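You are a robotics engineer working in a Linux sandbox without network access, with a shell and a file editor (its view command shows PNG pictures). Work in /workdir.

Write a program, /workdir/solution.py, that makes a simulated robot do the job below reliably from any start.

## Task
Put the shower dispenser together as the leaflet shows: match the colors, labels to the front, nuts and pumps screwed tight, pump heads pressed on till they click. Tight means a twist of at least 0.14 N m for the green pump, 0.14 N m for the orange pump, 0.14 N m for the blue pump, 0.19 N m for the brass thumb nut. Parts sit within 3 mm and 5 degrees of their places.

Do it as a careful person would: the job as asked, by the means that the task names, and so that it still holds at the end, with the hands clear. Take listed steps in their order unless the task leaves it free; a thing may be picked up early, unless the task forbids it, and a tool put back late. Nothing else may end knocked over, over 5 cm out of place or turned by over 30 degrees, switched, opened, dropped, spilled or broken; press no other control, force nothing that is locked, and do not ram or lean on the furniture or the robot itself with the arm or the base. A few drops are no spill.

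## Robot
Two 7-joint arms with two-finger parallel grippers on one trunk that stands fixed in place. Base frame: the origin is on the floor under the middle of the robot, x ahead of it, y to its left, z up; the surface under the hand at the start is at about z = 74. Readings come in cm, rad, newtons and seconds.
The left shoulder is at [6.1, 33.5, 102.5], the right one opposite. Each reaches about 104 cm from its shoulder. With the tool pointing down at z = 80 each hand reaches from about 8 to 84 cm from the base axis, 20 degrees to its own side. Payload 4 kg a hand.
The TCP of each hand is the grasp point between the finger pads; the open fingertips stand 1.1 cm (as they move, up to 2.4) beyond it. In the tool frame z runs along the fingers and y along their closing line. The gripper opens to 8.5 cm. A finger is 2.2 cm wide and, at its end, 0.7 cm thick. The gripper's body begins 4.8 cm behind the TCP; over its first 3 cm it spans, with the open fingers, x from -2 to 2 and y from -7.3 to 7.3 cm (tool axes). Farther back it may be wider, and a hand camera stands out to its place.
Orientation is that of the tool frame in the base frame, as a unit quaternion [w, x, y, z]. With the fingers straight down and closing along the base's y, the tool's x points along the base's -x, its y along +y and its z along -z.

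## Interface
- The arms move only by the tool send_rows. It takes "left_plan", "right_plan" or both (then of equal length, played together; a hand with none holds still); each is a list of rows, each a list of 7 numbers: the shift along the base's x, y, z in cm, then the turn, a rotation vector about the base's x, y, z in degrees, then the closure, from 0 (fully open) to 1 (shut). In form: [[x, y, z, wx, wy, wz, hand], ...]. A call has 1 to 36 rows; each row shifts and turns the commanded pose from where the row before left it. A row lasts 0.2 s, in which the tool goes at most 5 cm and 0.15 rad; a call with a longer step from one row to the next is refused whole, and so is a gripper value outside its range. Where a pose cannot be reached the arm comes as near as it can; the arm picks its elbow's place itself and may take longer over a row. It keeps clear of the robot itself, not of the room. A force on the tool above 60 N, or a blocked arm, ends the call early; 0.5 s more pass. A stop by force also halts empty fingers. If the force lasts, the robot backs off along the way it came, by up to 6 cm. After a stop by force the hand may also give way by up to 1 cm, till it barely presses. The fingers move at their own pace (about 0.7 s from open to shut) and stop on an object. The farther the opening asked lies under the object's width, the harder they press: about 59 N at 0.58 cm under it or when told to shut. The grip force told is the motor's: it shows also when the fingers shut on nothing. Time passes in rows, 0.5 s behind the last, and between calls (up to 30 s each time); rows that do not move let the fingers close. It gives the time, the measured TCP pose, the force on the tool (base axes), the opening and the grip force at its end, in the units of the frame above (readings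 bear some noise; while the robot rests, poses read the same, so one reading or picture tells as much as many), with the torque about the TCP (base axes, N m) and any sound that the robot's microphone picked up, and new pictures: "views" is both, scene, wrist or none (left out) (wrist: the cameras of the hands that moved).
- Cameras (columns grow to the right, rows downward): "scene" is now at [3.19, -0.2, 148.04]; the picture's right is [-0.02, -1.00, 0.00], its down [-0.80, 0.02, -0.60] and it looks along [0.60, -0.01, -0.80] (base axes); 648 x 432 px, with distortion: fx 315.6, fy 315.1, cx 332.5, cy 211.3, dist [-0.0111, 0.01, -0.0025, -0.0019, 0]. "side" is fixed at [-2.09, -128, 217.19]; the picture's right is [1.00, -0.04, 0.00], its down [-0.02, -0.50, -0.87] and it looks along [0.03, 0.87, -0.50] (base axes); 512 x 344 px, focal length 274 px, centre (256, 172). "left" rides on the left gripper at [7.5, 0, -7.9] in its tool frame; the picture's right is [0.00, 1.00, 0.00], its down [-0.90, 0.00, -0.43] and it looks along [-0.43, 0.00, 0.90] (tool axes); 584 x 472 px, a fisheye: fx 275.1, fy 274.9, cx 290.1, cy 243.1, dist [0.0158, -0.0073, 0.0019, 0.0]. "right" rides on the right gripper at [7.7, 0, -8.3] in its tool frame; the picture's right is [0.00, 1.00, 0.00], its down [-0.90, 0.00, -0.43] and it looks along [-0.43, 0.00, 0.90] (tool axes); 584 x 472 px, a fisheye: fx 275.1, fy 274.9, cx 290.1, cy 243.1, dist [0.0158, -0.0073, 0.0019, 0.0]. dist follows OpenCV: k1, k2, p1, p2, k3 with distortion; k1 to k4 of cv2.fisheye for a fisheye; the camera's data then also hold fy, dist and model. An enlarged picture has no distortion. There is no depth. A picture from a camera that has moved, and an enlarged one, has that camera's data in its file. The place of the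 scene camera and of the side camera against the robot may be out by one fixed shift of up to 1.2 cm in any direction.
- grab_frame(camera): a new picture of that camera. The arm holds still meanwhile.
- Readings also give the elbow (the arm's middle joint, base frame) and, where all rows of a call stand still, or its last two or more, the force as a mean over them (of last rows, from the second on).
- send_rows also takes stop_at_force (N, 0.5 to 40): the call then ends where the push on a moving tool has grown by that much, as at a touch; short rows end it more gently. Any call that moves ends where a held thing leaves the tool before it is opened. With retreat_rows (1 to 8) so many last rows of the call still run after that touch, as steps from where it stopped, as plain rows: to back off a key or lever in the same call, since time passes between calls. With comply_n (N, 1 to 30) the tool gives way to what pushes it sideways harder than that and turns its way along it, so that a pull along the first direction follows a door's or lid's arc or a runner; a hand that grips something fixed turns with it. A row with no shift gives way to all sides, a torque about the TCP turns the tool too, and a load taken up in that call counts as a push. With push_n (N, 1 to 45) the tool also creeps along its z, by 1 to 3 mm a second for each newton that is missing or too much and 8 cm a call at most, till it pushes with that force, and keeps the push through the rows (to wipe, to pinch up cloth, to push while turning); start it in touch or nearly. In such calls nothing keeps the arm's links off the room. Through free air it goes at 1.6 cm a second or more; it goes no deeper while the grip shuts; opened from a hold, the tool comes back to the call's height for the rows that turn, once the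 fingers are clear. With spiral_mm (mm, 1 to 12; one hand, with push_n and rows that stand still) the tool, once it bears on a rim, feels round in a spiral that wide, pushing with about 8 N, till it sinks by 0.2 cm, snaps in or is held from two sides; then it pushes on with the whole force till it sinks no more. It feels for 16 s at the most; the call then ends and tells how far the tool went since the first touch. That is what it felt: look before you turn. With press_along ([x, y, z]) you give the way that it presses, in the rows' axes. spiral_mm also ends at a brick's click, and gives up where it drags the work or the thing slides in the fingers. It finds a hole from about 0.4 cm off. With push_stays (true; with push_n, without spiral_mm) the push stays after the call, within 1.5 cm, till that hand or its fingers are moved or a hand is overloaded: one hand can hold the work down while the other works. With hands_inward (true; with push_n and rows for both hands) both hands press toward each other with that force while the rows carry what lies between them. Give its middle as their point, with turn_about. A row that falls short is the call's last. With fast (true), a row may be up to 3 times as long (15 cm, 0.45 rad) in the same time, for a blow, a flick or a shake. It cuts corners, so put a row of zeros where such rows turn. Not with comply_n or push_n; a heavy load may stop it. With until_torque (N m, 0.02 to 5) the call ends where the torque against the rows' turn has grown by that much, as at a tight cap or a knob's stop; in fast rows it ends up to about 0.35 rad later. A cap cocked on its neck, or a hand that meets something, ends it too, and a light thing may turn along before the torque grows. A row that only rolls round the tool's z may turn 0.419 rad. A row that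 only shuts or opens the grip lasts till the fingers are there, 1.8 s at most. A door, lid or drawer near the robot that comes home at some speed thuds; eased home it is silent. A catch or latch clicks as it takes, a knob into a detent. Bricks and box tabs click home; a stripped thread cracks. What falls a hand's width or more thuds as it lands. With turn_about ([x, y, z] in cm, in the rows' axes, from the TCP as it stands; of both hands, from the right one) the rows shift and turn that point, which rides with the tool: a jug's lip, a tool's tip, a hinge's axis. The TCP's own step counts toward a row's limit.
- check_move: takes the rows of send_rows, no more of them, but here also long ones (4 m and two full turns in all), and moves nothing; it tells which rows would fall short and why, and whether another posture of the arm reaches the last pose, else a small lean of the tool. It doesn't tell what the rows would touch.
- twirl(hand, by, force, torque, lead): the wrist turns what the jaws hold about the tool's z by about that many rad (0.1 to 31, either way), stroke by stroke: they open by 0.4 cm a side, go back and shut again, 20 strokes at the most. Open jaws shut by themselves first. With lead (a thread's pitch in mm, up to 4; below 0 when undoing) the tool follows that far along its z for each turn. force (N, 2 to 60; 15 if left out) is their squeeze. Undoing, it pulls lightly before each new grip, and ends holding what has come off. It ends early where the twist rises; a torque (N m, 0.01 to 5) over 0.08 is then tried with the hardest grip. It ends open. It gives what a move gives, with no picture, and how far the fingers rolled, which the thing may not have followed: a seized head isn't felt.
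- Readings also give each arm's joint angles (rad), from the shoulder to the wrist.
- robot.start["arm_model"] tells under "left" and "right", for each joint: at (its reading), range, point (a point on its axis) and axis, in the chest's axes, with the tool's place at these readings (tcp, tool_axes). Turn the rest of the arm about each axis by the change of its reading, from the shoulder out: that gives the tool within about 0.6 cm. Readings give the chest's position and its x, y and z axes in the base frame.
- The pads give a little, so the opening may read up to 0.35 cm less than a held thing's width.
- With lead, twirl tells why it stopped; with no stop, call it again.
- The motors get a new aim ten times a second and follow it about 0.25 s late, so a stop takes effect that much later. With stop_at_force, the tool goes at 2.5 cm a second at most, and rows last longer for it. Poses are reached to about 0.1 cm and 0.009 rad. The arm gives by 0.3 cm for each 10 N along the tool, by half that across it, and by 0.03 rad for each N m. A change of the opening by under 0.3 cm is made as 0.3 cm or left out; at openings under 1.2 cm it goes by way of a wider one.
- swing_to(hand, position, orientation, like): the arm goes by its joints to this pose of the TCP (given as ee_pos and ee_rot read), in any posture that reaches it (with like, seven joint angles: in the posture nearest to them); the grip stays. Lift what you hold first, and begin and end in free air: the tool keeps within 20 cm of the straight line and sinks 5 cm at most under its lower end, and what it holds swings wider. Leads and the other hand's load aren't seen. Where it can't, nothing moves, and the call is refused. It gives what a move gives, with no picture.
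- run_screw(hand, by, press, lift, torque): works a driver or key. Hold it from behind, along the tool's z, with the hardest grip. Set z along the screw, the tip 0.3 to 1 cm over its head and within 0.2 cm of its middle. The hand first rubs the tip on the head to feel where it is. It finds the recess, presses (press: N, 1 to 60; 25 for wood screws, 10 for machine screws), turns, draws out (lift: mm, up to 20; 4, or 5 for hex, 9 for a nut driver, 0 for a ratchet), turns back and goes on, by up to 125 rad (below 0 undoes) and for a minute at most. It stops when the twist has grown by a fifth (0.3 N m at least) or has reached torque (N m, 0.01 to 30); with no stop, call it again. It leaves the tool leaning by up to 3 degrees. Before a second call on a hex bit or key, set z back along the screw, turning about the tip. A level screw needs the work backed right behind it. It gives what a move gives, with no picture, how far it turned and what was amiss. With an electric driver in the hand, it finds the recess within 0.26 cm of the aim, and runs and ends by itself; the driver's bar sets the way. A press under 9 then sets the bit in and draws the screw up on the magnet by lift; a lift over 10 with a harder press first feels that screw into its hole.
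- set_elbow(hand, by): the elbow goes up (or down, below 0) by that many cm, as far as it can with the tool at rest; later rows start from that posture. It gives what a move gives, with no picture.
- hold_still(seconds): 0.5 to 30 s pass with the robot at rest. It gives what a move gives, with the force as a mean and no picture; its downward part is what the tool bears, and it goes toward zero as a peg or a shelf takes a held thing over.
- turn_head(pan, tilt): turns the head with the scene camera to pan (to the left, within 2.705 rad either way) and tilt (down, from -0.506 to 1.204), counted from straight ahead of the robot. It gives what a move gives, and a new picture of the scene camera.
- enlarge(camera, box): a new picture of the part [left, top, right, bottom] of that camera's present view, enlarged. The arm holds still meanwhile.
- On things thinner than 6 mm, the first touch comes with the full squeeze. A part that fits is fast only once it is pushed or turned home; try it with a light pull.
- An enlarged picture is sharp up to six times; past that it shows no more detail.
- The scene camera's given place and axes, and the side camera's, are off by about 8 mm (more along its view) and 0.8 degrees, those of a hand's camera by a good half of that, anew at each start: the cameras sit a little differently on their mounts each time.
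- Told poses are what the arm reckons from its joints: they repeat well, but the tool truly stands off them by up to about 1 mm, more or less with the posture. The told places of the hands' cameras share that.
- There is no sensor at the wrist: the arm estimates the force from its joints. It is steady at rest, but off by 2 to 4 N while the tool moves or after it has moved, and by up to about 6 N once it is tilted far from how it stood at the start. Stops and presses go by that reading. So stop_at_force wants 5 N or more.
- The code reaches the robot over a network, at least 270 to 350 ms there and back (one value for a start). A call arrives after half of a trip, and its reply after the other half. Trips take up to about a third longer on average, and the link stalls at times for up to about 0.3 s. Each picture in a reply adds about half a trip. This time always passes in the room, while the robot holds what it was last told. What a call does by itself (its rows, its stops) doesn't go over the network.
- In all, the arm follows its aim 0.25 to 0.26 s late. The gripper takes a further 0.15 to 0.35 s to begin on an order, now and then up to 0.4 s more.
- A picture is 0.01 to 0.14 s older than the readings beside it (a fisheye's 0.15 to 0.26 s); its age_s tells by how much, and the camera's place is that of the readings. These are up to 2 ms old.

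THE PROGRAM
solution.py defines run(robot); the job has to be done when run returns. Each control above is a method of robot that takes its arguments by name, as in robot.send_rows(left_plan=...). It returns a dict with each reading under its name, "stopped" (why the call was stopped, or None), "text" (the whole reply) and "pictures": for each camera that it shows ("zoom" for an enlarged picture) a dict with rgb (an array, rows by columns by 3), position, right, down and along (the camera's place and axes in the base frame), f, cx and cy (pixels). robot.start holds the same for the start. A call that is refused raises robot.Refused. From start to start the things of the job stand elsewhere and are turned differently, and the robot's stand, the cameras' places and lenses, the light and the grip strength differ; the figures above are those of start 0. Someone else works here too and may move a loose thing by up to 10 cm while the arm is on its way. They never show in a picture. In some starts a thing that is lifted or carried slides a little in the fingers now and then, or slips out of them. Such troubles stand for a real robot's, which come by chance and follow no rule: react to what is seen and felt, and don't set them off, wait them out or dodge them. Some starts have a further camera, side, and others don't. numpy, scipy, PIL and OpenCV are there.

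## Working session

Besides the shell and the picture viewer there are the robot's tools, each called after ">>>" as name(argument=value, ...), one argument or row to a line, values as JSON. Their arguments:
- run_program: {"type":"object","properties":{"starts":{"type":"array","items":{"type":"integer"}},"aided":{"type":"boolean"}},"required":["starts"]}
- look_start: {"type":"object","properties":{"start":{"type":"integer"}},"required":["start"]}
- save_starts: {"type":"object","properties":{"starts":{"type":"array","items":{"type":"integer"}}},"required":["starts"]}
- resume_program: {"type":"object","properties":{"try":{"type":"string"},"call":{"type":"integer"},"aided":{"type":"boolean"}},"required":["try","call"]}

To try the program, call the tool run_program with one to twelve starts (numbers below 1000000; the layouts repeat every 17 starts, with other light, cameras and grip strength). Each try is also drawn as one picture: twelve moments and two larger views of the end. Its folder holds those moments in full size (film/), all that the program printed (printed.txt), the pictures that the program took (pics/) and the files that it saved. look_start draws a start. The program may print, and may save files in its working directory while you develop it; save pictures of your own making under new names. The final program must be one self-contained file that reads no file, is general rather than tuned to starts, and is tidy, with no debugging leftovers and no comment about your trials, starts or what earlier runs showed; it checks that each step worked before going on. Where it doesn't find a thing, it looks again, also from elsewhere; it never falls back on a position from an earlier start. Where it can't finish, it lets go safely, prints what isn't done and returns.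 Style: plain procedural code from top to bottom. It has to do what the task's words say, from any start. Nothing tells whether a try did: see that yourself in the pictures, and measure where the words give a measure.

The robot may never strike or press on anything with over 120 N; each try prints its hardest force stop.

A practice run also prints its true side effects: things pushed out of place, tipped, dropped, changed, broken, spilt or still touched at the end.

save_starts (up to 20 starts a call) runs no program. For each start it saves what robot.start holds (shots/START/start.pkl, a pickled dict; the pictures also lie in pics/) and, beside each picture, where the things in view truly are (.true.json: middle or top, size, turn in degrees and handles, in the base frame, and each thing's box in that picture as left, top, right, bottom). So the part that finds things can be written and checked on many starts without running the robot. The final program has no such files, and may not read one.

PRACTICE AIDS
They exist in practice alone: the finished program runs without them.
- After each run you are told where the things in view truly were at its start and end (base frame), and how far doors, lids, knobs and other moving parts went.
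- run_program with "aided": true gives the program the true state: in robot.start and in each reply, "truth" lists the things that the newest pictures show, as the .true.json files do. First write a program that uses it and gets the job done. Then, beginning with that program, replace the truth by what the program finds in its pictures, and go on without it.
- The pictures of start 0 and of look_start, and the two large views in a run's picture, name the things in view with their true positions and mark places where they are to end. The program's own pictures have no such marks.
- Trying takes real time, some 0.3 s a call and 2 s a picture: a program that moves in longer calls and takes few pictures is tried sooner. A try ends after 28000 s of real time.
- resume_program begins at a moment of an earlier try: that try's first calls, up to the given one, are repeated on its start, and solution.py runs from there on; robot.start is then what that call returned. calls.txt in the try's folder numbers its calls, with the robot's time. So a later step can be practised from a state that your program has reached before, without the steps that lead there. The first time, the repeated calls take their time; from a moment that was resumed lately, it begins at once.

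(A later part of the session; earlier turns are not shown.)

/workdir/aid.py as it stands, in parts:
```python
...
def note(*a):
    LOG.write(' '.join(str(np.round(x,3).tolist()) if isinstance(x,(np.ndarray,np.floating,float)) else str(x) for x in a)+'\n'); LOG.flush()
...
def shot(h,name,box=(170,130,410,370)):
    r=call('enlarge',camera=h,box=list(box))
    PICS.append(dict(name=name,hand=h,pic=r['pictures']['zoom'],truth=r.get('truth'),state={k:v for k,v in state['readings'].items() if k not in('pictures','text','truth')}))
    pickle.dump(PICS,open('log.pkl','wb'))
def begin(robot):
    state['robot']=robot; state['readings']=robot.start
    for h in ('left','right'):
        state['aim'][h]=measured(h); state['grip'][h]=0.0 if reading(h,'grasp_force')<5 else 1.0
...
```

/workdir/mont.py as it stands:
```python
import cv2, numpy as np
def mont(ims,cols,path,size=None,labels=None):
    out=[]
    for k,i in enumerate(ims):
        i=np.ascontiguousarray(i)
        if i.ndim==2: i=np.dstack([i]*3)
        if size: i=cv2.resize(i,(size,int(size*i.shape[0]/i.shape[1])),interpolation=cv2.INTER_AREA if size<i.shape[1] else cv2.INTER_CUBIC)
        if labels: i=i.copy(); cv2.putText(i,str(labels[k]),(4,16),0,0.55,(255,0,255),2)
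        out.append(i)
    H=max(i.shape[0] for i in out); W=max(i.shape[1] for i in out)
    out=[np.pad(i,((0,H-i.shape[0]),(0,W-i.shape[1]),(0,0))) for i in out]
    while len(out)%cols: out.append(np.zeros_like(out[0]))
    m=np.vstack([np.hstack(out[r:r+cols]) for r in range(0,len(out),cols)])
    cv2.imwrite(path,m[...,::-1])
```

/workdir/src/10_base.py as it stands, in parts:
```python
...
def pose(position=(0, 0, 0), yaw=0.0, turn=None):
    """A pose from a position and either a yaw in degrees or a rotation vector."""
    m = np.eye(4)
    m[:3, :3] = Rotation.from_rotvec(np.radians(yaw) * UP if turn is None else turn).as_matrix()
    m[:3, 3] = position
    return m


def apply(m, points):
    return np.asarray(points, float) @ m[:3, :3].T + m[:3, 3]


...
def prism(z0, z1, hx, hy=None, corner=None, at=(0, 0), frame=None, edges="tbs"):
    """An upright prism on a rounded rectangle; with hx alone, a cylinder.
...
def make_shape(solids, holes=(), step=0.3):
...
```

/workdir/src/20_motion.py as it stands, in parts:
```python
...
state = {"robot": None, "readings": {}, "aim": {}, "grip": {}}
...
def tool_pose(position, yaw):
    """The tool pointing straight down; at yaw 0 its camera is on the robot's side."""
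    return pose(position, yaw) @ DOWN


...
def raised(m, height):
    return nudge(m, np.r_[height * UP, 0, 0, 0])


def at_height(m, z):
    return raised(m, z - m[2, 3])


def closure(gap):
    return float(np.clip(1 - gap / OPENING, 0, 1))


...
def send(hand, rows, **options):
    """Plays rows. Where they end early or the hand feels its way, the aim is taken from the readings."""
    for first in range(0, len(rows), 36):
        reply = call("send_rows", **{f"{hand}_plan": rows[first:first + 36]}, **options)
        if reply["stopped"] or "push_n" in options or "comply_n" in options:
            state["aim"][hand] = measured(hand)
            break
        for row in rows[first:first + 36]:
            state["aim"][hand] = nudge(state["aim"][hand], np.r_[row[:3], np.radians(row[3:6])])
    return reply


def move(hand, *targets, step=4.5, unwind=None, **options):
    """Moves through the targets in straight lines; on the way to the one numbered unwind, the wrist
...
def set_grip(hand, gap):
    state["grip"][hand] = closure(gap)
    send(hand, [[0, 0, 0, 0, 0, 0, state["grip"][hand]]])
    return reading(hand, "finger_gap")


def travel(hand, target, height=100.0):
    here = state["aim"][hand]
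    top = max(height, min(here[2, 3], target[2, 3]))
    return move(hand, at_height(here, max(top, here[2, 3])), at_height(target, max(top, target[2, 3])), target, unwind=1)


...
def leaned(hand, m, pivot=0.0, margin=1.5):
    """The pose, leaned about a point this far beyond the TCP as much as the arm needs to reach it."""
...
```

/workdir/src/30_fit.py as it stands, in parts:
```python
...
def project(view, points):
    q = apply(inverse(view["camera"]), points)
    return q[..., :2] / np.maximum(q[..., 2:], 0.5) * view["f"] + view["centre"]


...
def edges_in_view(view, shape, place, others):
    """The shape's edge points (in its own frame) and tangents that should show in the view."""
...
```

View /workdir/pics/A.png

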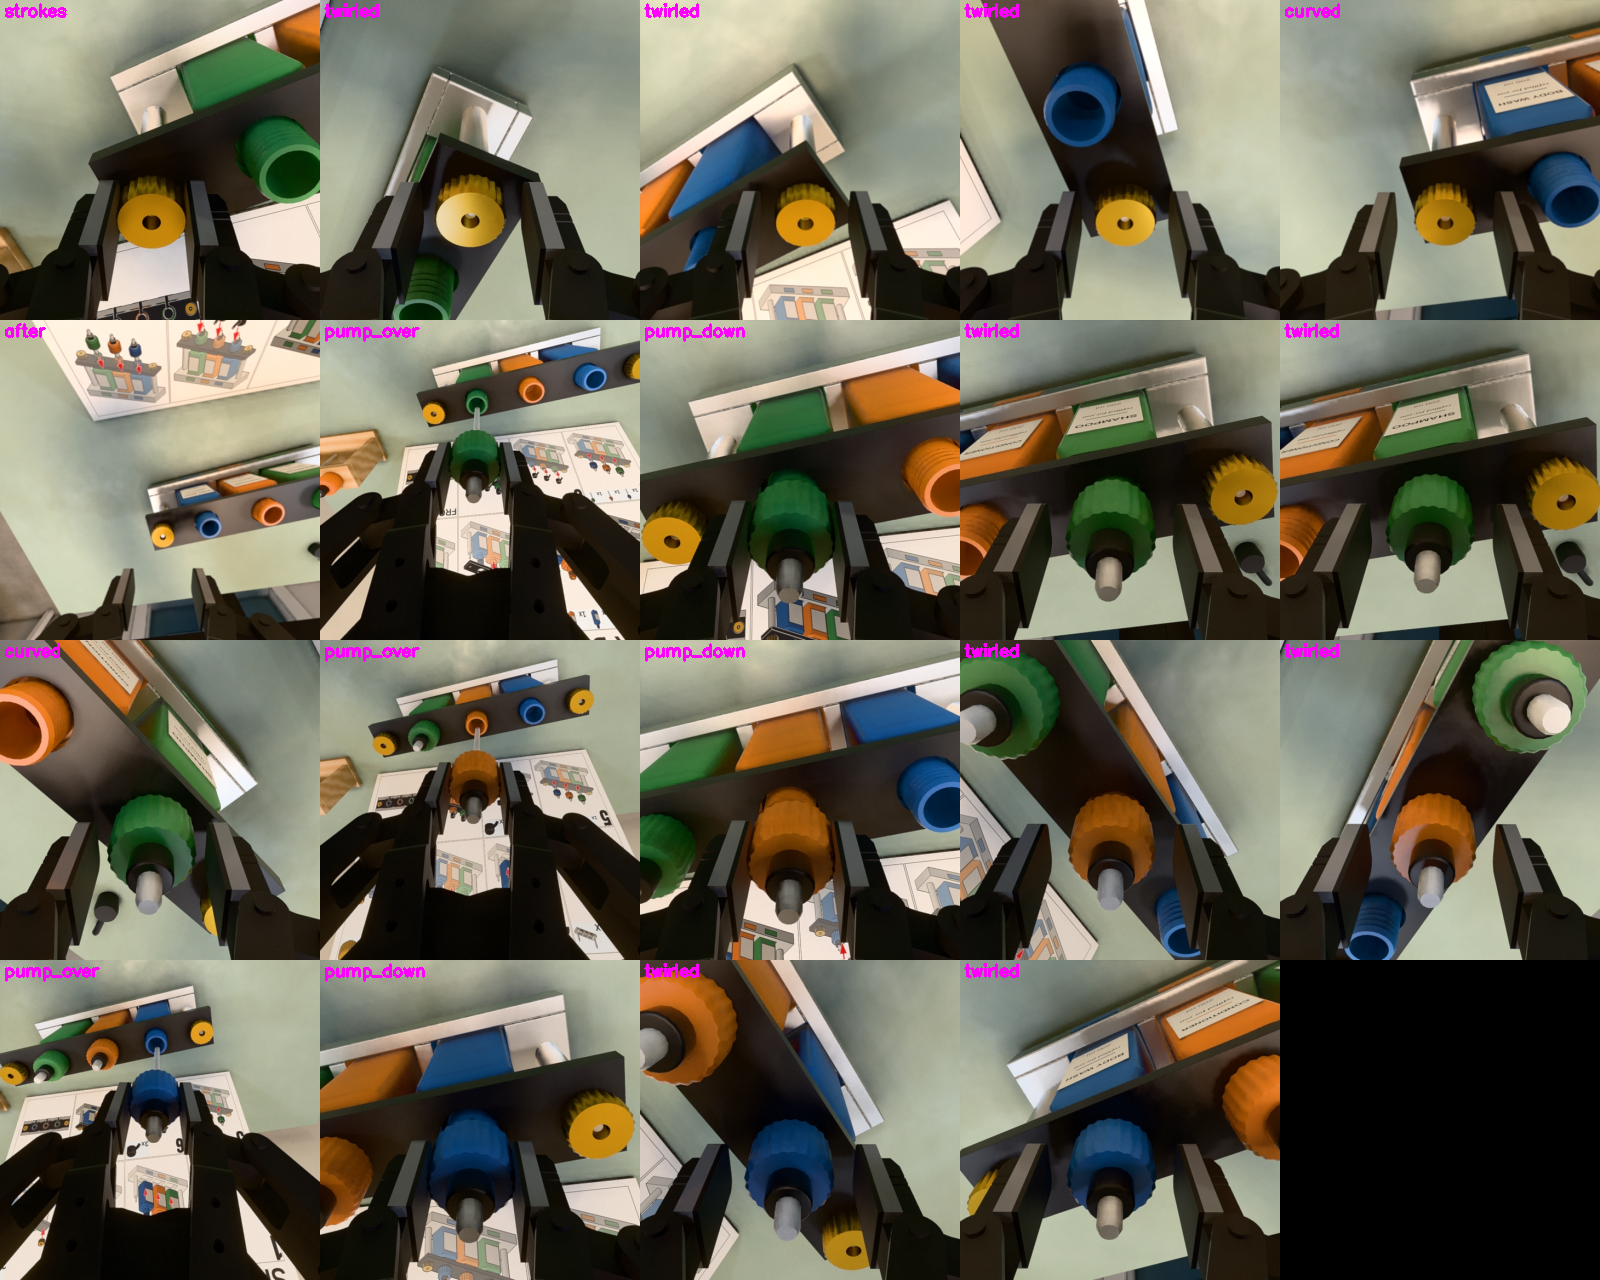

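```bash
cd /workdir && cat > t4.py <<'EOF'

def tell(*names):
    note([ (t['name'][:9],t['centre'],t['yaw'],t['tilt'],t['foot_top_z']) for t in PICS[-1]['truth'] if t['name'].endswith(names)])
def run(robot):
    begin(robot)
    h='right'; H=pose((58.2,4.0,74),93)
    move(h,tool_pose((56,10,95),73))
    r=robot.check_move(right_plan=[[10,10,0,0,0,0,0],[-10,-10,0,0,0,-100,0]]); note({k:v for k,v in r.items() if k!='pictures'})
    r=robot.check_move(right_plan=[[-10,-10,0,0,0,100,0]]); note({k:v for k,v in r.items() if k!='pictures'})
    for k,xy in enumerate([(67.9,-37.6),(68.2,-27.2)]):
        state['grip'][h]=closure(4.6)
        G=tool_pose((*xy,86.7),88); P=tool_pose(apply(H,(6.2*(k-1),0,14+2.7)),150)
        travel(h,raised(G,5),97); shot(h,'pump_pre'); move(h,G,step=2); set_grip(h,0); 
        A=leaned(h,raised(P,8.6),10.5)
        move(h,at_height(G,100),A,unwind=1); shot(h,'pump_over')
        move(h,leaned(h,raised(P,6),8),leaned(h,raised(P,3),5),raised(P,0.5),step=1.5)
        move(h,raised(state['aim'][h],-2.6),step=0.5,stop_at_force=6)
        send(h,[[0,0,0,0,0,-22,1]]*5,push_n=6)
        set_grip(h,4.6); move(h,raised(state['aim'][h],7)); shot(h,'pump_in'); tell('pump')
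    tops=[t for t in PICS[-1]['truth'] if t['name'].endswith('pump') and t['centre'][0]<62]
    for k,(xy,y,y2) in enumerate([((44.05,-11.79),-152,3),((48.6,-30.21),4,183)]):
        t=[t for t in tops if t['name'].startswith(('green','orange')[k])][0]
        state['grip'][h]=closure(4.0)
        G=tool_pose((*xy,76.7),y); P=tool_pose((t['centre'][0]+0.2*k,t['centre'][1],t['foot_top_z'][1]+2.7),y2)
        travel(h,raised(G,5),97); shot(h,'head_pre'); move(h,G,step=2.5); set_grip(h,0); move(h,raised(G,4)); shot(h,'head_held')
        travel(h,raised(P,0.6),98); shot(h,'head_over'); tell('head')
        move(h,raised(state['aim'][h],-2.2),step=0.5,stop_at_force=6); shot(h,'head_down'); tell('head','pump')
        if k==0:
            for f in (10,16,22,30,40):
                r=send(h,[[0,0,0,0,0,0,1]]*5,push_n=f)
                if 'click' in r['text']: break
        else: r=send(h,[[0,0,0,0,0,0,1]]*3,push_n=40,spiral_mm=3)
        open('texts.txt','a').write(r['text'])
        shot(h,'head_pressed'); tell('head','pump')
        for i in range(3): send(h,[[0,0,0.12,0,0,0,1],[0,0,0,0,0,0,1],[0,0,0,0,0,0,1]])
        set_grip(h,4.0); move(h,raised(state['aim'][h],6)); shot(h,'head_on'); tell('head','pump')
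EOF
cat src/10_base.py src/20_motion.py aid.py t4.py > solution.py
```

```text
(no output)
```

>>> resume_program(
  try="runs/007_start0",
  call=91,
  aided=true,
)

```text
start 0: the program ran to its end; ended at 370 s after 67 calls; force stops 0; side effects: none; picture: runs/009_start0/film.png
truly, at the start (base frame, cm): dispenser holder middle [58.2, 4.0, 80.6], turned 93.0 degrees; green shampoo bottle middle [48.0, -1.1, 80.6], turned 38.0 degrees; orange conditioner bottle middle [57.6, 27.9, 80.6], turned 136.0 degrees; blue body wash bottle middle [68.0, 29.8, 80.6], turned 103.0 degrees; lock bar middle [44.9, 27.4, 74.4], turned 113.0 degrees; green pump middle [67.9, -37.6, 82.1], turned -92.0 degrees; pump head middle [42.9, -12.4, 74.9], turned -62.0 degrees; orange pump middle [68.2, -27.2, 82.1], turned -92.0 degrees; pump head middle [47.3, -30.3, 74.9], turned -86.0 degrees; blue pump middle [68.0, -32.4, 82.1], turned -92.0 degrees; pump head middle [47.4, -36.0, 74.9], turned -86.0 degrees; brass thumb nut middle [49.0, -13.2, 74.7], turned -20.0 degrees; brass thumb nut middle [41.6, -20.5, 74.7], turned -107.0 degrees; shower dispenser leaflet middle [80.2, 1.2, 87.3], turned -92.0 degrees; pump drying stand middle [68.0, -32.4, 79.0], turned -92.0 degrees
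truly, at the end (base frame, cm): dispenser holder middle [58.2, 4.0, 80.6], turned 93.0 degrees; green shampoo bottle middle [58.6, -2.1, 81.4], turned 93.0 degrees; orange conditioner bottle middle [58.2, 4.0, 81.4], turned 94.0 degrees; blue body wash bottle middle [57.9, 10.1, 81.4], turned 93.0 degrees; lock bar middle [58.3, 4.0, 85.6], turned 93.0 degrees; green pump middle [58.6, -2.1, 85.4], turned -138.0 degrees; pump head middle [59.9, -2.1, 91.1], turned 91.0 degrees; orange pump middle [58.2, 4.0, 85.4], turned -138.0 degrees; pump head middle [59.5, 4.1, 91.1], turned 96.0 degrees; blue pump middle [68.0, -32.4, 82.1], turned -92.0 degrees; pump head middle [47.4, -36.0, 74.9], turned -86.0 degrees; brass thumb nut middle [58.9, -7.2, 87.3], turned -156.0 degrees; brass thumb nut middle [57.6, 15.2, 87.2], turned 30.0 degrees; shower dispenser leaflet middle [80.2, 1.2, 87.3], turned -92.0 degrees; pump drying stand middle [68.0, -32.4, 79.0], turned -92.0 degrees
```

```bash
cd /workdir; cat runs/009_start0/log.txt | sed 's/send_rows //; s/; the commanded pose.*//; s/stopped in row/row/' | awk 'NR<7 || NR>28' | cut -c1-520; python3 -c "
import pickle
from mont import mont
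L=pickle.load(open('runs/009_start0/log.pkl','rb'))
mont([l['pic']['rgb'] for l in L],5,'pics/A.png',320,[l['name'] for l in L])
"
```

```text
1 r {'n': 2, 'sum': [-1.39, -5.05, 1.52, -0.55, 0.16, -0.17]} t 242.3 real 4 p [56.0, 9.95, 94.99] yaw 72.75 lean 0.11 F [0.8, 1.2, 0.7] T [-0.19, 0.04, -0.15] gap 8.51 0.0 j7 -2.532  
{'stopped': None, 'text': 'right hand would fall short: row 1, 2 (row 1: joint 4 at its end (1 is at the shoulder); short by 10.3 cm and 0.0 rad; another posture of the arm reaches the last pose)', 'right hand would fall short': 'row 1, 2 (row 1: joint 4 at its end (1 is at the shoulder); short by 10.3 cm and 0.0 rad; another posture of the arm reaches the last pose)', 'truth': [{'name': 'dispenser holder', 'centre': [58.2, 4.0, 80.6], 'size': [25.6, 7.2, 13.2], 'yaw': 93.0, 'tilt': 0, 'foot_top_z': [74.0, 87.2]}, 
{'stopped': None, 'text': 'every row is in reach', 'every row is in reach': '', 'truth': [{'name': 'dispenser holder', 'centre': [58.2, 4.0, 80.6], 'size': [25.6, 7.2, 13.2], 'yaw': 93.0, 'tilt': 0, 'foot_top_z': [74.0, 87.2]}, {'name': 'green shampoo bottle', 'centre': [58.5, -2.1, 81.4], 'size': [4.8, 4.8, 13.2], 'yaw': 93.0, 'tilt': 0, 'foot_top_z': [74.8, 88.0]}, {'name': 'orange conditioner bottle', 'centre': [58.2, 3.9, 81.4], 'size': [4.8, 4.8, 13.2], 'yaw': 93.0, 'tilt': 0, 'foot_top_z': [74.8, 88.0]}, {'na
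2 r {'n': 14, 'sum': [11.9, -47.6, -3.3, -0.0, 0.0, 15.0]} t 246.6 real 7 p [67.99, -37.66, 91.68] yaw 87.89 lean 0.26 F [-1.1, 1.7, 1.2] T [-0.38, -0.14, -0.14] gap 4.64 0.1 j7 -1.484  
4 r {'n': 3, 'sum': [0.0, 0.0, -5.0, -0.0, -0.0, -0.0]} t 248.6 real 3 p [67.96, -37.62, 86.69] yaw 87.89 lean 0.26 F [0.1, 0.7, 0.6] T [-0.01, -0.01, -0.17] gap 4.64 0.1 j7 -1.478  
5 r {'n': 1, 'sum': [0.0, 0.0, 0.0, 0.0, 0.0, 0.0]} t 250.2 real 5 p [67.95, -37.63, 86.74] yaw 87.89 lean 0.16 F [0.1, 0.7, 1.0] T [0.0, -0.02, -0.17] gap 3.2 58.9 j7 -1.478  
[('pump head', [60.0, -2.1, 92.7], 91.0, 0, [91.8, 93.7])]
34 r {'stop_at_force': 6, 'n': 5, 'sum': [0.0, 0.0, -2.2, 0.0, 0.0, 0.0]} t 306.5 real 9 p [58.65, -2.09, 93.46] yaw 2.75 lean 0.36 F [0.5, 1.4, 1.2] T [-0.19, 0.11, -0.24] gap 2.36 58.8 j7 2.328 STOP row 4 (right hand): the force on the tool changed by as much as was asked
[('green pum', [58.7, -2.1, 85.4], -138.0, 0, [79.4, 91.3]), ('pump head', [60.0, -2.1, 91.9], 91.0, 2, [90.9, 92.9]), ('orange pu', [58.2, 4.0, 85.4], -140.0, 0, [79.4, 91.3]), ('blue pump', [68.0, -32.4, 82.1], -92.0, 0, [76.2, 88.1])]
36 r {'push_n': 10, 'n': 5, 'sum': [0, 0, 0, 0, 0, 0]} t 308.9 real 10 p [58.69, -2.12, 93.37] yaw 2.75 lean 0.47 F [-2.2, 1.3, 9.3] T [-0.29, -0.04, -0.29] gap 2.36 58.5 j7 2.325  
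37 r {'push_n': 16, 'n': 5, 'sum': [0, 0, 0, 0, 0, 0]} t 310.7 real 10 p [58.76, -2.09, 93.2] yaw 2.75 lean 0.47 F [-2.8, 0.4, 15.2] T [-0.28, 0.03, -0.28] gap 2.36 58.3 j7 2.323  
38 r {'push_n': 22, 'n': 5, 'sum': [0, 0, 0, 0, 0, 0]} t 312.6 real 10 p [58.72, -2.06, 93.09] yaw 2.64 lean 0.8 F [-2.5, -0.4, 20.9] T [-0.21, 0.18, -0.26] gap 2.36 58.9 j7 2.32  
39 r {'push_n': 30, 'n': 5, 'sum': [0, 0, 0, 0, 0, 0]} t 314.4 real 10 p [58.76, -2.01, 93.03] yaw 2.75 lean 1.15 F [-4.1, -1.6, 30.1] T [-0.31, 0.15, -0.23] gap 2.36 59.1 j7 2.316  
40 r {'push_n': 40, 'n': 5, 'sum': [0, 0, 0, 0, 0, 0]} t 316.2 real 13 p [58.86, -1.97, 92.45] yaw 2.64 lean 1.51 F [-6.2, -2.7, 38.6] T [-0.4, -0.16, -0.2] gap 2.36 58.9 j7 2.309  
      {'heard': 'snap'}
[('green pum', [58.8, -2.0, 85.4], -138.0, 1, [79.4, 91.3]), ('pump head', [60.2, -1.9, 91.1], 91.0, 1, [90.1, 92.1]), ('orange pu', [58.2, 4.0, 85.4], -140.0, 0, [79.4, 91.3]), ('blue pump', [68.0, -32.4, 82.1], -92.0, 0, [76.2, 88.1])]
42 r {'n': 3, 'sum': [0.0, 0.0, 0.12, 0.0, 0.0, 0.0]} t 318.2 real 14 p [58.88, -2.0, 92.44] yaw 2.52 lean 1.31 F [-4.3, -1.1, 36.1] T [-0.43, -0.12, -0.18] gap 2.36 58.9 j7 2.313  
43 r {'n': 3, 'sum': [0.0, 0.0, 0.12, 0.0, 0.0, 0.0]} t 319.7 real 10 p [58.89, -1.99, 92.44] yaw 2.52 lean 1.2 F [-4.4, -1.1, 34.9] T [-0.42, -0.15, -0.19] gap 2.36 58.9 j7 2.313  
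44 r {'n': 3, 'sum': [0.0, 0.0, 0.12, 0.0, 0.0, 0.0]} t 321.1 real 10 p [58.89, -1.99, 92.44] yaw 2.52 lean 1.2 F [-4.3, -1.2, 33.5] T [-0.37, -0.18, -0.2] gap 2.36 58.4 j7 2.313  
45 r {'n': 1, 'sum': [0.0, 0.0, 0.0, 0.0, 0.0, 0.0]} t 323.4 real 13 p [58.9, -2.0, 92.5] yaw 2.52 lean 1.2 F [-0.3, 0.6, 1.5] T [-0.15, -0.14, -0.25] gap 4.0 0.1 j7 2.314  
46 r {'n': 2, 'sum': [0.0, 0.0, 6.0, 0.0, 0.0, 0.0]} t 324.7 real 2 p [58.68, -2.23, 96.04] yaw 2.52 lean 0.16 F [0.4, 1.8, 0.6] T [-0.33, 0.07, 0.01] gap 4.0 0.1 j7 2.347  
[('green pum', [58.6, -2.1, 85.4], -138.0, 0, [79.4, 91.3]), ('pump head', [59.9, -2.1, 91.1], 91.0, 0, [90.2, 92.0]), ('orange pu', [58.2, 4.0, 85.4], -140.0, 0, [79.4, 91.3]), ('blue pump', [68.0, -32.4, 82.1], -92.0, 0, [76.2, 88.1])]
48 r {'n': 11, 'sum': [-10.26, -28.24, -17.11, -0.28, 1.48, 1.36]} t 328.2 real 8 p [48.4, -30.44, 78.89] yaw 4.36 lean 1.67 F [-0.8, 0.4, 1.4] T [-0.14, -0.19, -0.04] gap 4.0 0.3 j7 2.491  
50 r {'n': 2, 'sum': [0.0, 0.0, -5.0, -0.0, -0.0, -0.0]} t 330.7 real 7 p [48.42, -30.05, 76.32] yaw 4.47 lean 0.34 F [-14.1, 2.9, 55.1] T [0.16, -0.03, 0.06] gap 3.2 8.8 j7 2.433  
51 r {'n': 1, 'sum': [0.0, 0.0, 0.0, 0.0, 0.0, 0.0]} t 333.4 real 10 p [48.51, -29.81, 76.39] yaw 4.7 lean 0.34 F [-13.1, 7.3, 53.0] T [-0.18, -0.13, -0.11] gap 2.36 57.6 j7 2.435  
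52 r {'n': 1, 'sum': [0.0, 0.0, 4.0, 0.0, 0.0, 0.0]} t 334.4 real 5 p [48.35, -30.39, 77.91] yaw 4.24 lean 1.45 F [0.3, 1.4, -0.9] T [-0.25, 0.18, -0.13] gap 2.36 56.7 j7 2.468  
54 r {'n': 28, 'sum': [9.8, 34.21, 13.9, 0.0, -0.0, -181.0]} t 341.4 real 31 p [58.35, 4.0, 92.82] yaw -176.79 lean 2.21 F [-2.2, 0.8, 14.7] T [-0.34, -0.03, -0.14] gap 2.36 55.6 j7 -0.588  
[('pump head', [59.9, -2.1, 91.1], 91.0, 0, [90.2, 92.0]), ('pump head', [59.6, 4.1, 91.4], 96.0, 2, [90.4, 92.4])]
56 r {'stop_at_force': 6, 'n': 5, 'sum': [0.0, 0.0, -2.2, 0.0, 0.0, 0.0]} t 343.3 real 13 p [58.35, 3.94, 92.63] yaw -177.02 lean 2.21 F [-0.4, 1.3, 4.4] T [-0.24, 0.13, -0.19] gap 2.36 56.4 j7 -0.592 STOP row 3 (right hand): the force on the tool changed by as much as was asked
      {'heard': 'snap'}
[('green pum', [58.6, -2.1, 85.4], -138.0, 0, [79.4, 91.3]), ('pump head', [59.9, -2.1, 91.1], 91.0, 0, [90.2, 92.0]), ('orange pu', [58.4, 3.9, 85.4], -138.0, 0, [79.4, 91.3]), ('pump head', [59.6, 4.1, 91.2], 96.0, 2, [90.2, 92.2]), ('blue pump', [68.0, -32.4, 82.1], -92.0, 0, [76.2, 88.1])]
58 r {'push_n': 40, 'spiral_mm': 3, 'n': 3, 'sum': [0, 0, 0, 0, 0, 0]} t 361.3 real 170 p [58.59, 3.95, 92.64] yaw -177.82 lean 2.11 F [-3.1, 3.6, 8.9] T [-0.68, 0.06, -0.11] gap 2.36 56.5 j7 -0.602  
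      {'the right tool went since the first touch': [0.23, -0.01, 0.01]}
[('green pum', [58.6, -2.1, 85.4], -138.0, 0, [79.4, 91.3]), ('pump head', [59.9, -2.1, 91.1], 91.0, 0, [90.2, 92.0]), ('orange pu', [58.5, 4.0, 85.4], -138.0, 1, [79.4, 91.4]), ('pump head', [59.9, 4.1, 91.1], 95.0, 1, [90.2, 92.1]), ('blue pump', [68.0, -32.4, 82.1], -92.0, 0, [76.2, 88.1])]
60 r {'n': 3, 'sum': [0.0, 0.0, 0.12, 0.0, 0.0, 0.0]} t 363.2 real 16 p [58.66, 3.82, 92.64] yaw -176.9 lean 1.9 F [-1.0, 3.5, 7.2] T [-0.54, 0.17, -0.16] gap 2.36 56.6 j7 -0.581  
61 r {'n': 3, 'sum': [0.0, 0.0, 0.12, 0.0, 0.0, 0.0]} t 364.7 real 13 p [58.64, 3.85, 92.64] yaw -176.9 lean 1.92 F [-0.1, 3.4, 5.8] T [-0.65, 0.15, -0.17] gap 2.36 56.8 j7 -0.585  
62 r {'n': 3, 'sum': [0.0, 0.0, 0.12, 0.0, 0.0, 0.0]} t 366.1 real 13 p [58.63, 3.79, 92.65] yaw -176.9 lean 1.92 F [-0.6, 3.8, 5.0] T [-0.63, 0.09, -0.17] gap 2.36 57.1 j7 -0.583  
63 r {'n': 1, 'sum': [0.0, 0.0, 0.0, 0.0, 0.0, 0.0]} t 368.0 real 14 p [58.63, 3.78, 92.65] yaw -176.9 lean 1.92 F [0.5, 2.6, 0.4] T [-0.63, 0.1, -0.14] gap 4.0 0.0 j7 -0.583  
64 r {'n': 2, 'sum': [0.0, 0.0, 6.0, 0.0, 0.0, 0.0]} t 369.2 real 5 p [58.58, 3.68, 98.46] yaw -176.91 lean 1.81 F [-0.1, 1.1, 0.1] T [-0.19, -0.09, -0.16] gap 4.0 0.0 j7 -0.576  
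[('green pum', [58.6, -2.1, 85.4], -138.0, 0, [79.4, 91.3]), ('pump head', [59.9, -2.1, 91.1], 91.0, 0, [90.2, 92.0]), ('orange pu', [58.2, 4.0, 85.4], -138.0, 0, [79.4, 91.3]), ('pump head', [59.5, 4.1, 91.1], 96.0, 1, [90.2, 92.1]), ('blue pump', [68.0, -32.4, 82.1], -92.0, 0, [76.2, 88.1])]
```

View /workdir/pics/A.png

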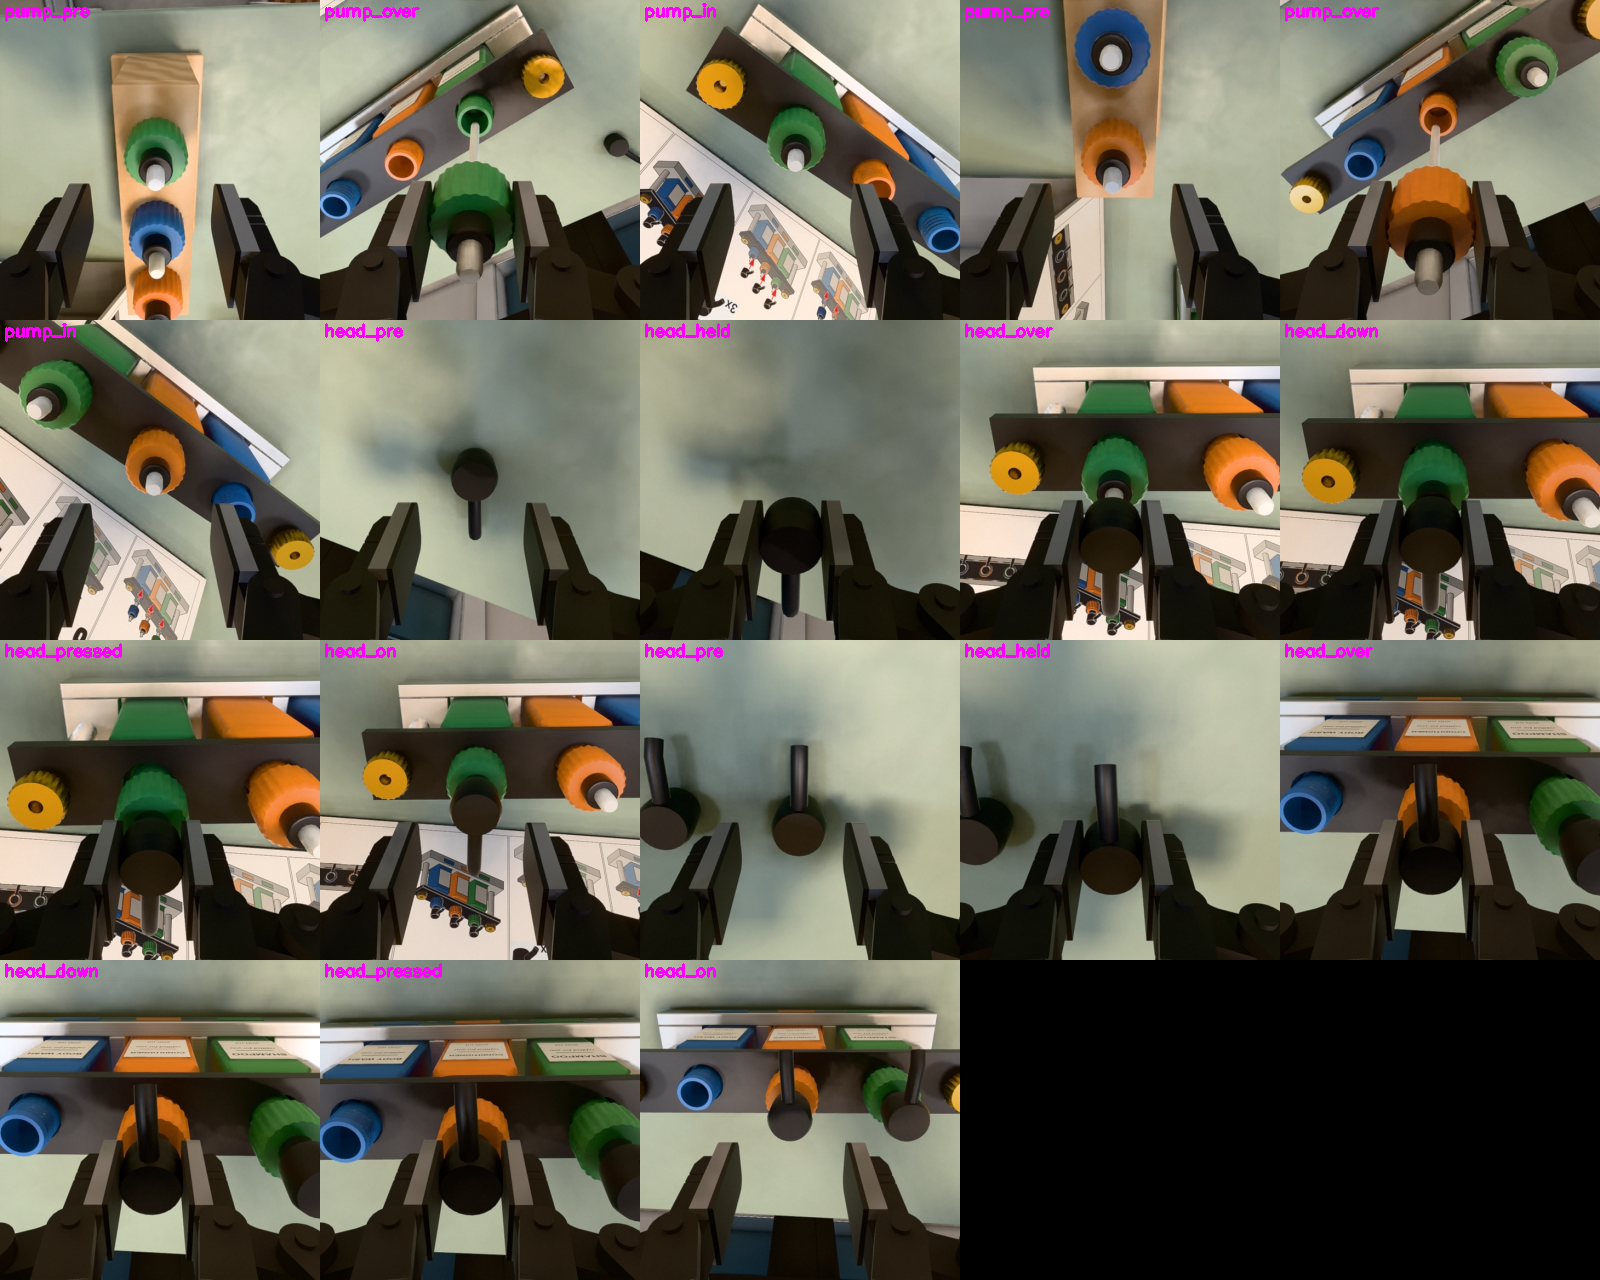

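```bash
cd /workdir && cat > src/25_parts.py <<'EOF'


# ---------------------------------------------------------------- the parts (origin at the foot, front toward -y)

TABLE = 74.0
COLOURS = ("green", "orange", "blue")
POCKETS = (-6.2, 0.0, 6.2)
STUDS = (-11.2, 11.2)
FLOOR, RIM, POST, STUD = 0.8, 2.8, 11.2, 13.2
BOTTLE_HEIGHT, BAR_HEIGHT, STAND_HEIGHT, STEM = 13.2, 0.9, 10.0, 4.1
ALONG_Y = pose(turn=(np.pi / 2, 0, 0))

SHAPES = {
    "holder": make_shape(
        [prism(0, RIM, 12.77, 3.57)]
        + [prism(RIM, POST, 0.78, at=(x, 0), edges="ts") for x in STUDS]
        + [prism(POST, STUD, 0.29, at=(x, 0), edges="ts") for x in STUDS],
        [prism(FLOOR, RIM, 2.52, 2.52, at=(x, 0), edges="t") for x in POCKETS], step=0.4),
    "bottle": make_shape(
        [prism(0.1, 9.65, 2.4, 2.4, 0.6), prism(9.65, 10, 2.0, 2.0, 0.5, edges=""),
         prism(10, BOTTLE_HEIGHT, 1.12, edges="ts")],
        [prism(10, BOTTLE_HEIGHT, 0.88, edges="t")]),
    "bar": make_shape(
        [prism(0, BAR_HEIGHT, 12.8, 2.2)],
        [prism(0, BAR_HEIGHT, 1.355, at=(x, 0)) for x in POCKETS]
        + [prism(0, BAR_HEIGHT, 0.33, at=(x, 0), edges="t") for x in STUDS]),
    "nut": make_shape(
        [prism(0, 0.37, 0.68, edges=""), prism(0.37, 1.4, 1.27, edges="bs"), prism(1.4, 1.5, 1.2, edges="t")],
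        [prism(0, 1.5, 0.32, edges="t")], step=0.15),
    "pump": make_shape(
        [prism(0, 2.0, 1.56), prism(2.0, 3.05, 0.75, edges="ts"), prism(3.05, STEM - 0.05, 0.37, edges="ts"),
         prism(-1.55, 0, 0.55, edges="s"), prism(-7.8, -1.55, 0.25, edges="bs")], step=0.2),
    "head": make_shape(
        [prism(0, 1.7, 1.14, edges="bs"), prism(1.7, 1.8, 1.07, edges="t"),
         prism(0.9, 2.6, 0.33, at=(0, 1.43), frame=ALONG_Y, edges="s"),
         prism(0, 1.2, 0.33, frame=pose((0, -2.55, 1.43), turn=(np.radians(103), 0, 0)), edges="ts")], step=0.15),
}
EOF
cat > dev.py <<'EOF'
import pickle, glob, json, time, os
for f in sorted(glob.glob('/workdir/src/[1-4]*.py')): exec(compile(open(f).read(),f,'exec'))
from mont import mont
def rd_pose(st,h):
    w,x,y,z=st[h+'_ee_rot']; return pose(st[h+'_ee_pos'],turn=Rotation.from_quat([x,y,z,w]).as_rotvec())
def truth0(s):
    T={}
    for f in glob.glob(f'/workdir/shots/{s}/pics/*.true.json'):
        for t in json.load(open(f))['things']: T[(t['name'],tuple(t['centre']))]=t
    return list(T.values())
def tpose(t):
    n=t['name']; k=n.split()[-1]; z=t['foot_top_z'][0]; m=pose((*t['centre'][:2],z),t['yaw'])
    if k=='head': m=m@pose((0,1.3,0))
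    if k=='pump': m=m@pose((0,0,7.8))
    c=n.split()[0] if k in('bottle','pump') else None
    return k,c,m
def overlay(view,things,crop=True,size=400,others=()):
    pts=[np.zeros((0,2))]
    for shape,place in things:
        P,T=edges_in_view(view,shape,place,others); pts.append(project(view,apply(place,P)))
    pts=np.vstack(pts); im=view['rgb']; o=np.zeros(2); zoom=1
    if crop and len(pts):
        c=(pts.min(0)+pts.max(0))/2; h=(pts.max(0)-pts.min(0)).max()/2+8
        o=c-h; zoom=size/(2*h)
        im=cv2.warpAffine(im,np.array([[zoom,0,-o[0]*zoom],[0,zoom,-o[1]*zoom]]),(size,size),flags=cv2.INTER_CUBIC)
    else: im=im.copy()
    for u in (pts-o)*zoom: cv2.circle(im,(int(u[0]*16),int(u[1]*16)),18,(255,0,0) ,-1,cv2.LINE_AA,4)
    return im
EOF
python3 - <<'EOF'
import pickle
from mont import mont
ims=[];lab=[]
for s in (3,8,11):
    L={l['name']:l for l in pickle.load(open(f'/workdir/runs/005_start{s}/log.pkl','rb'))}
    for n in ('l1','l2','r1','r2','r3'): ims.append(L[n]['pic']['rgb']); lab.append(f'{s}{n}')
mont(ims,5,'/workdir/pics/A.png',380,lab)
EOF
```

```text
(no output)
```

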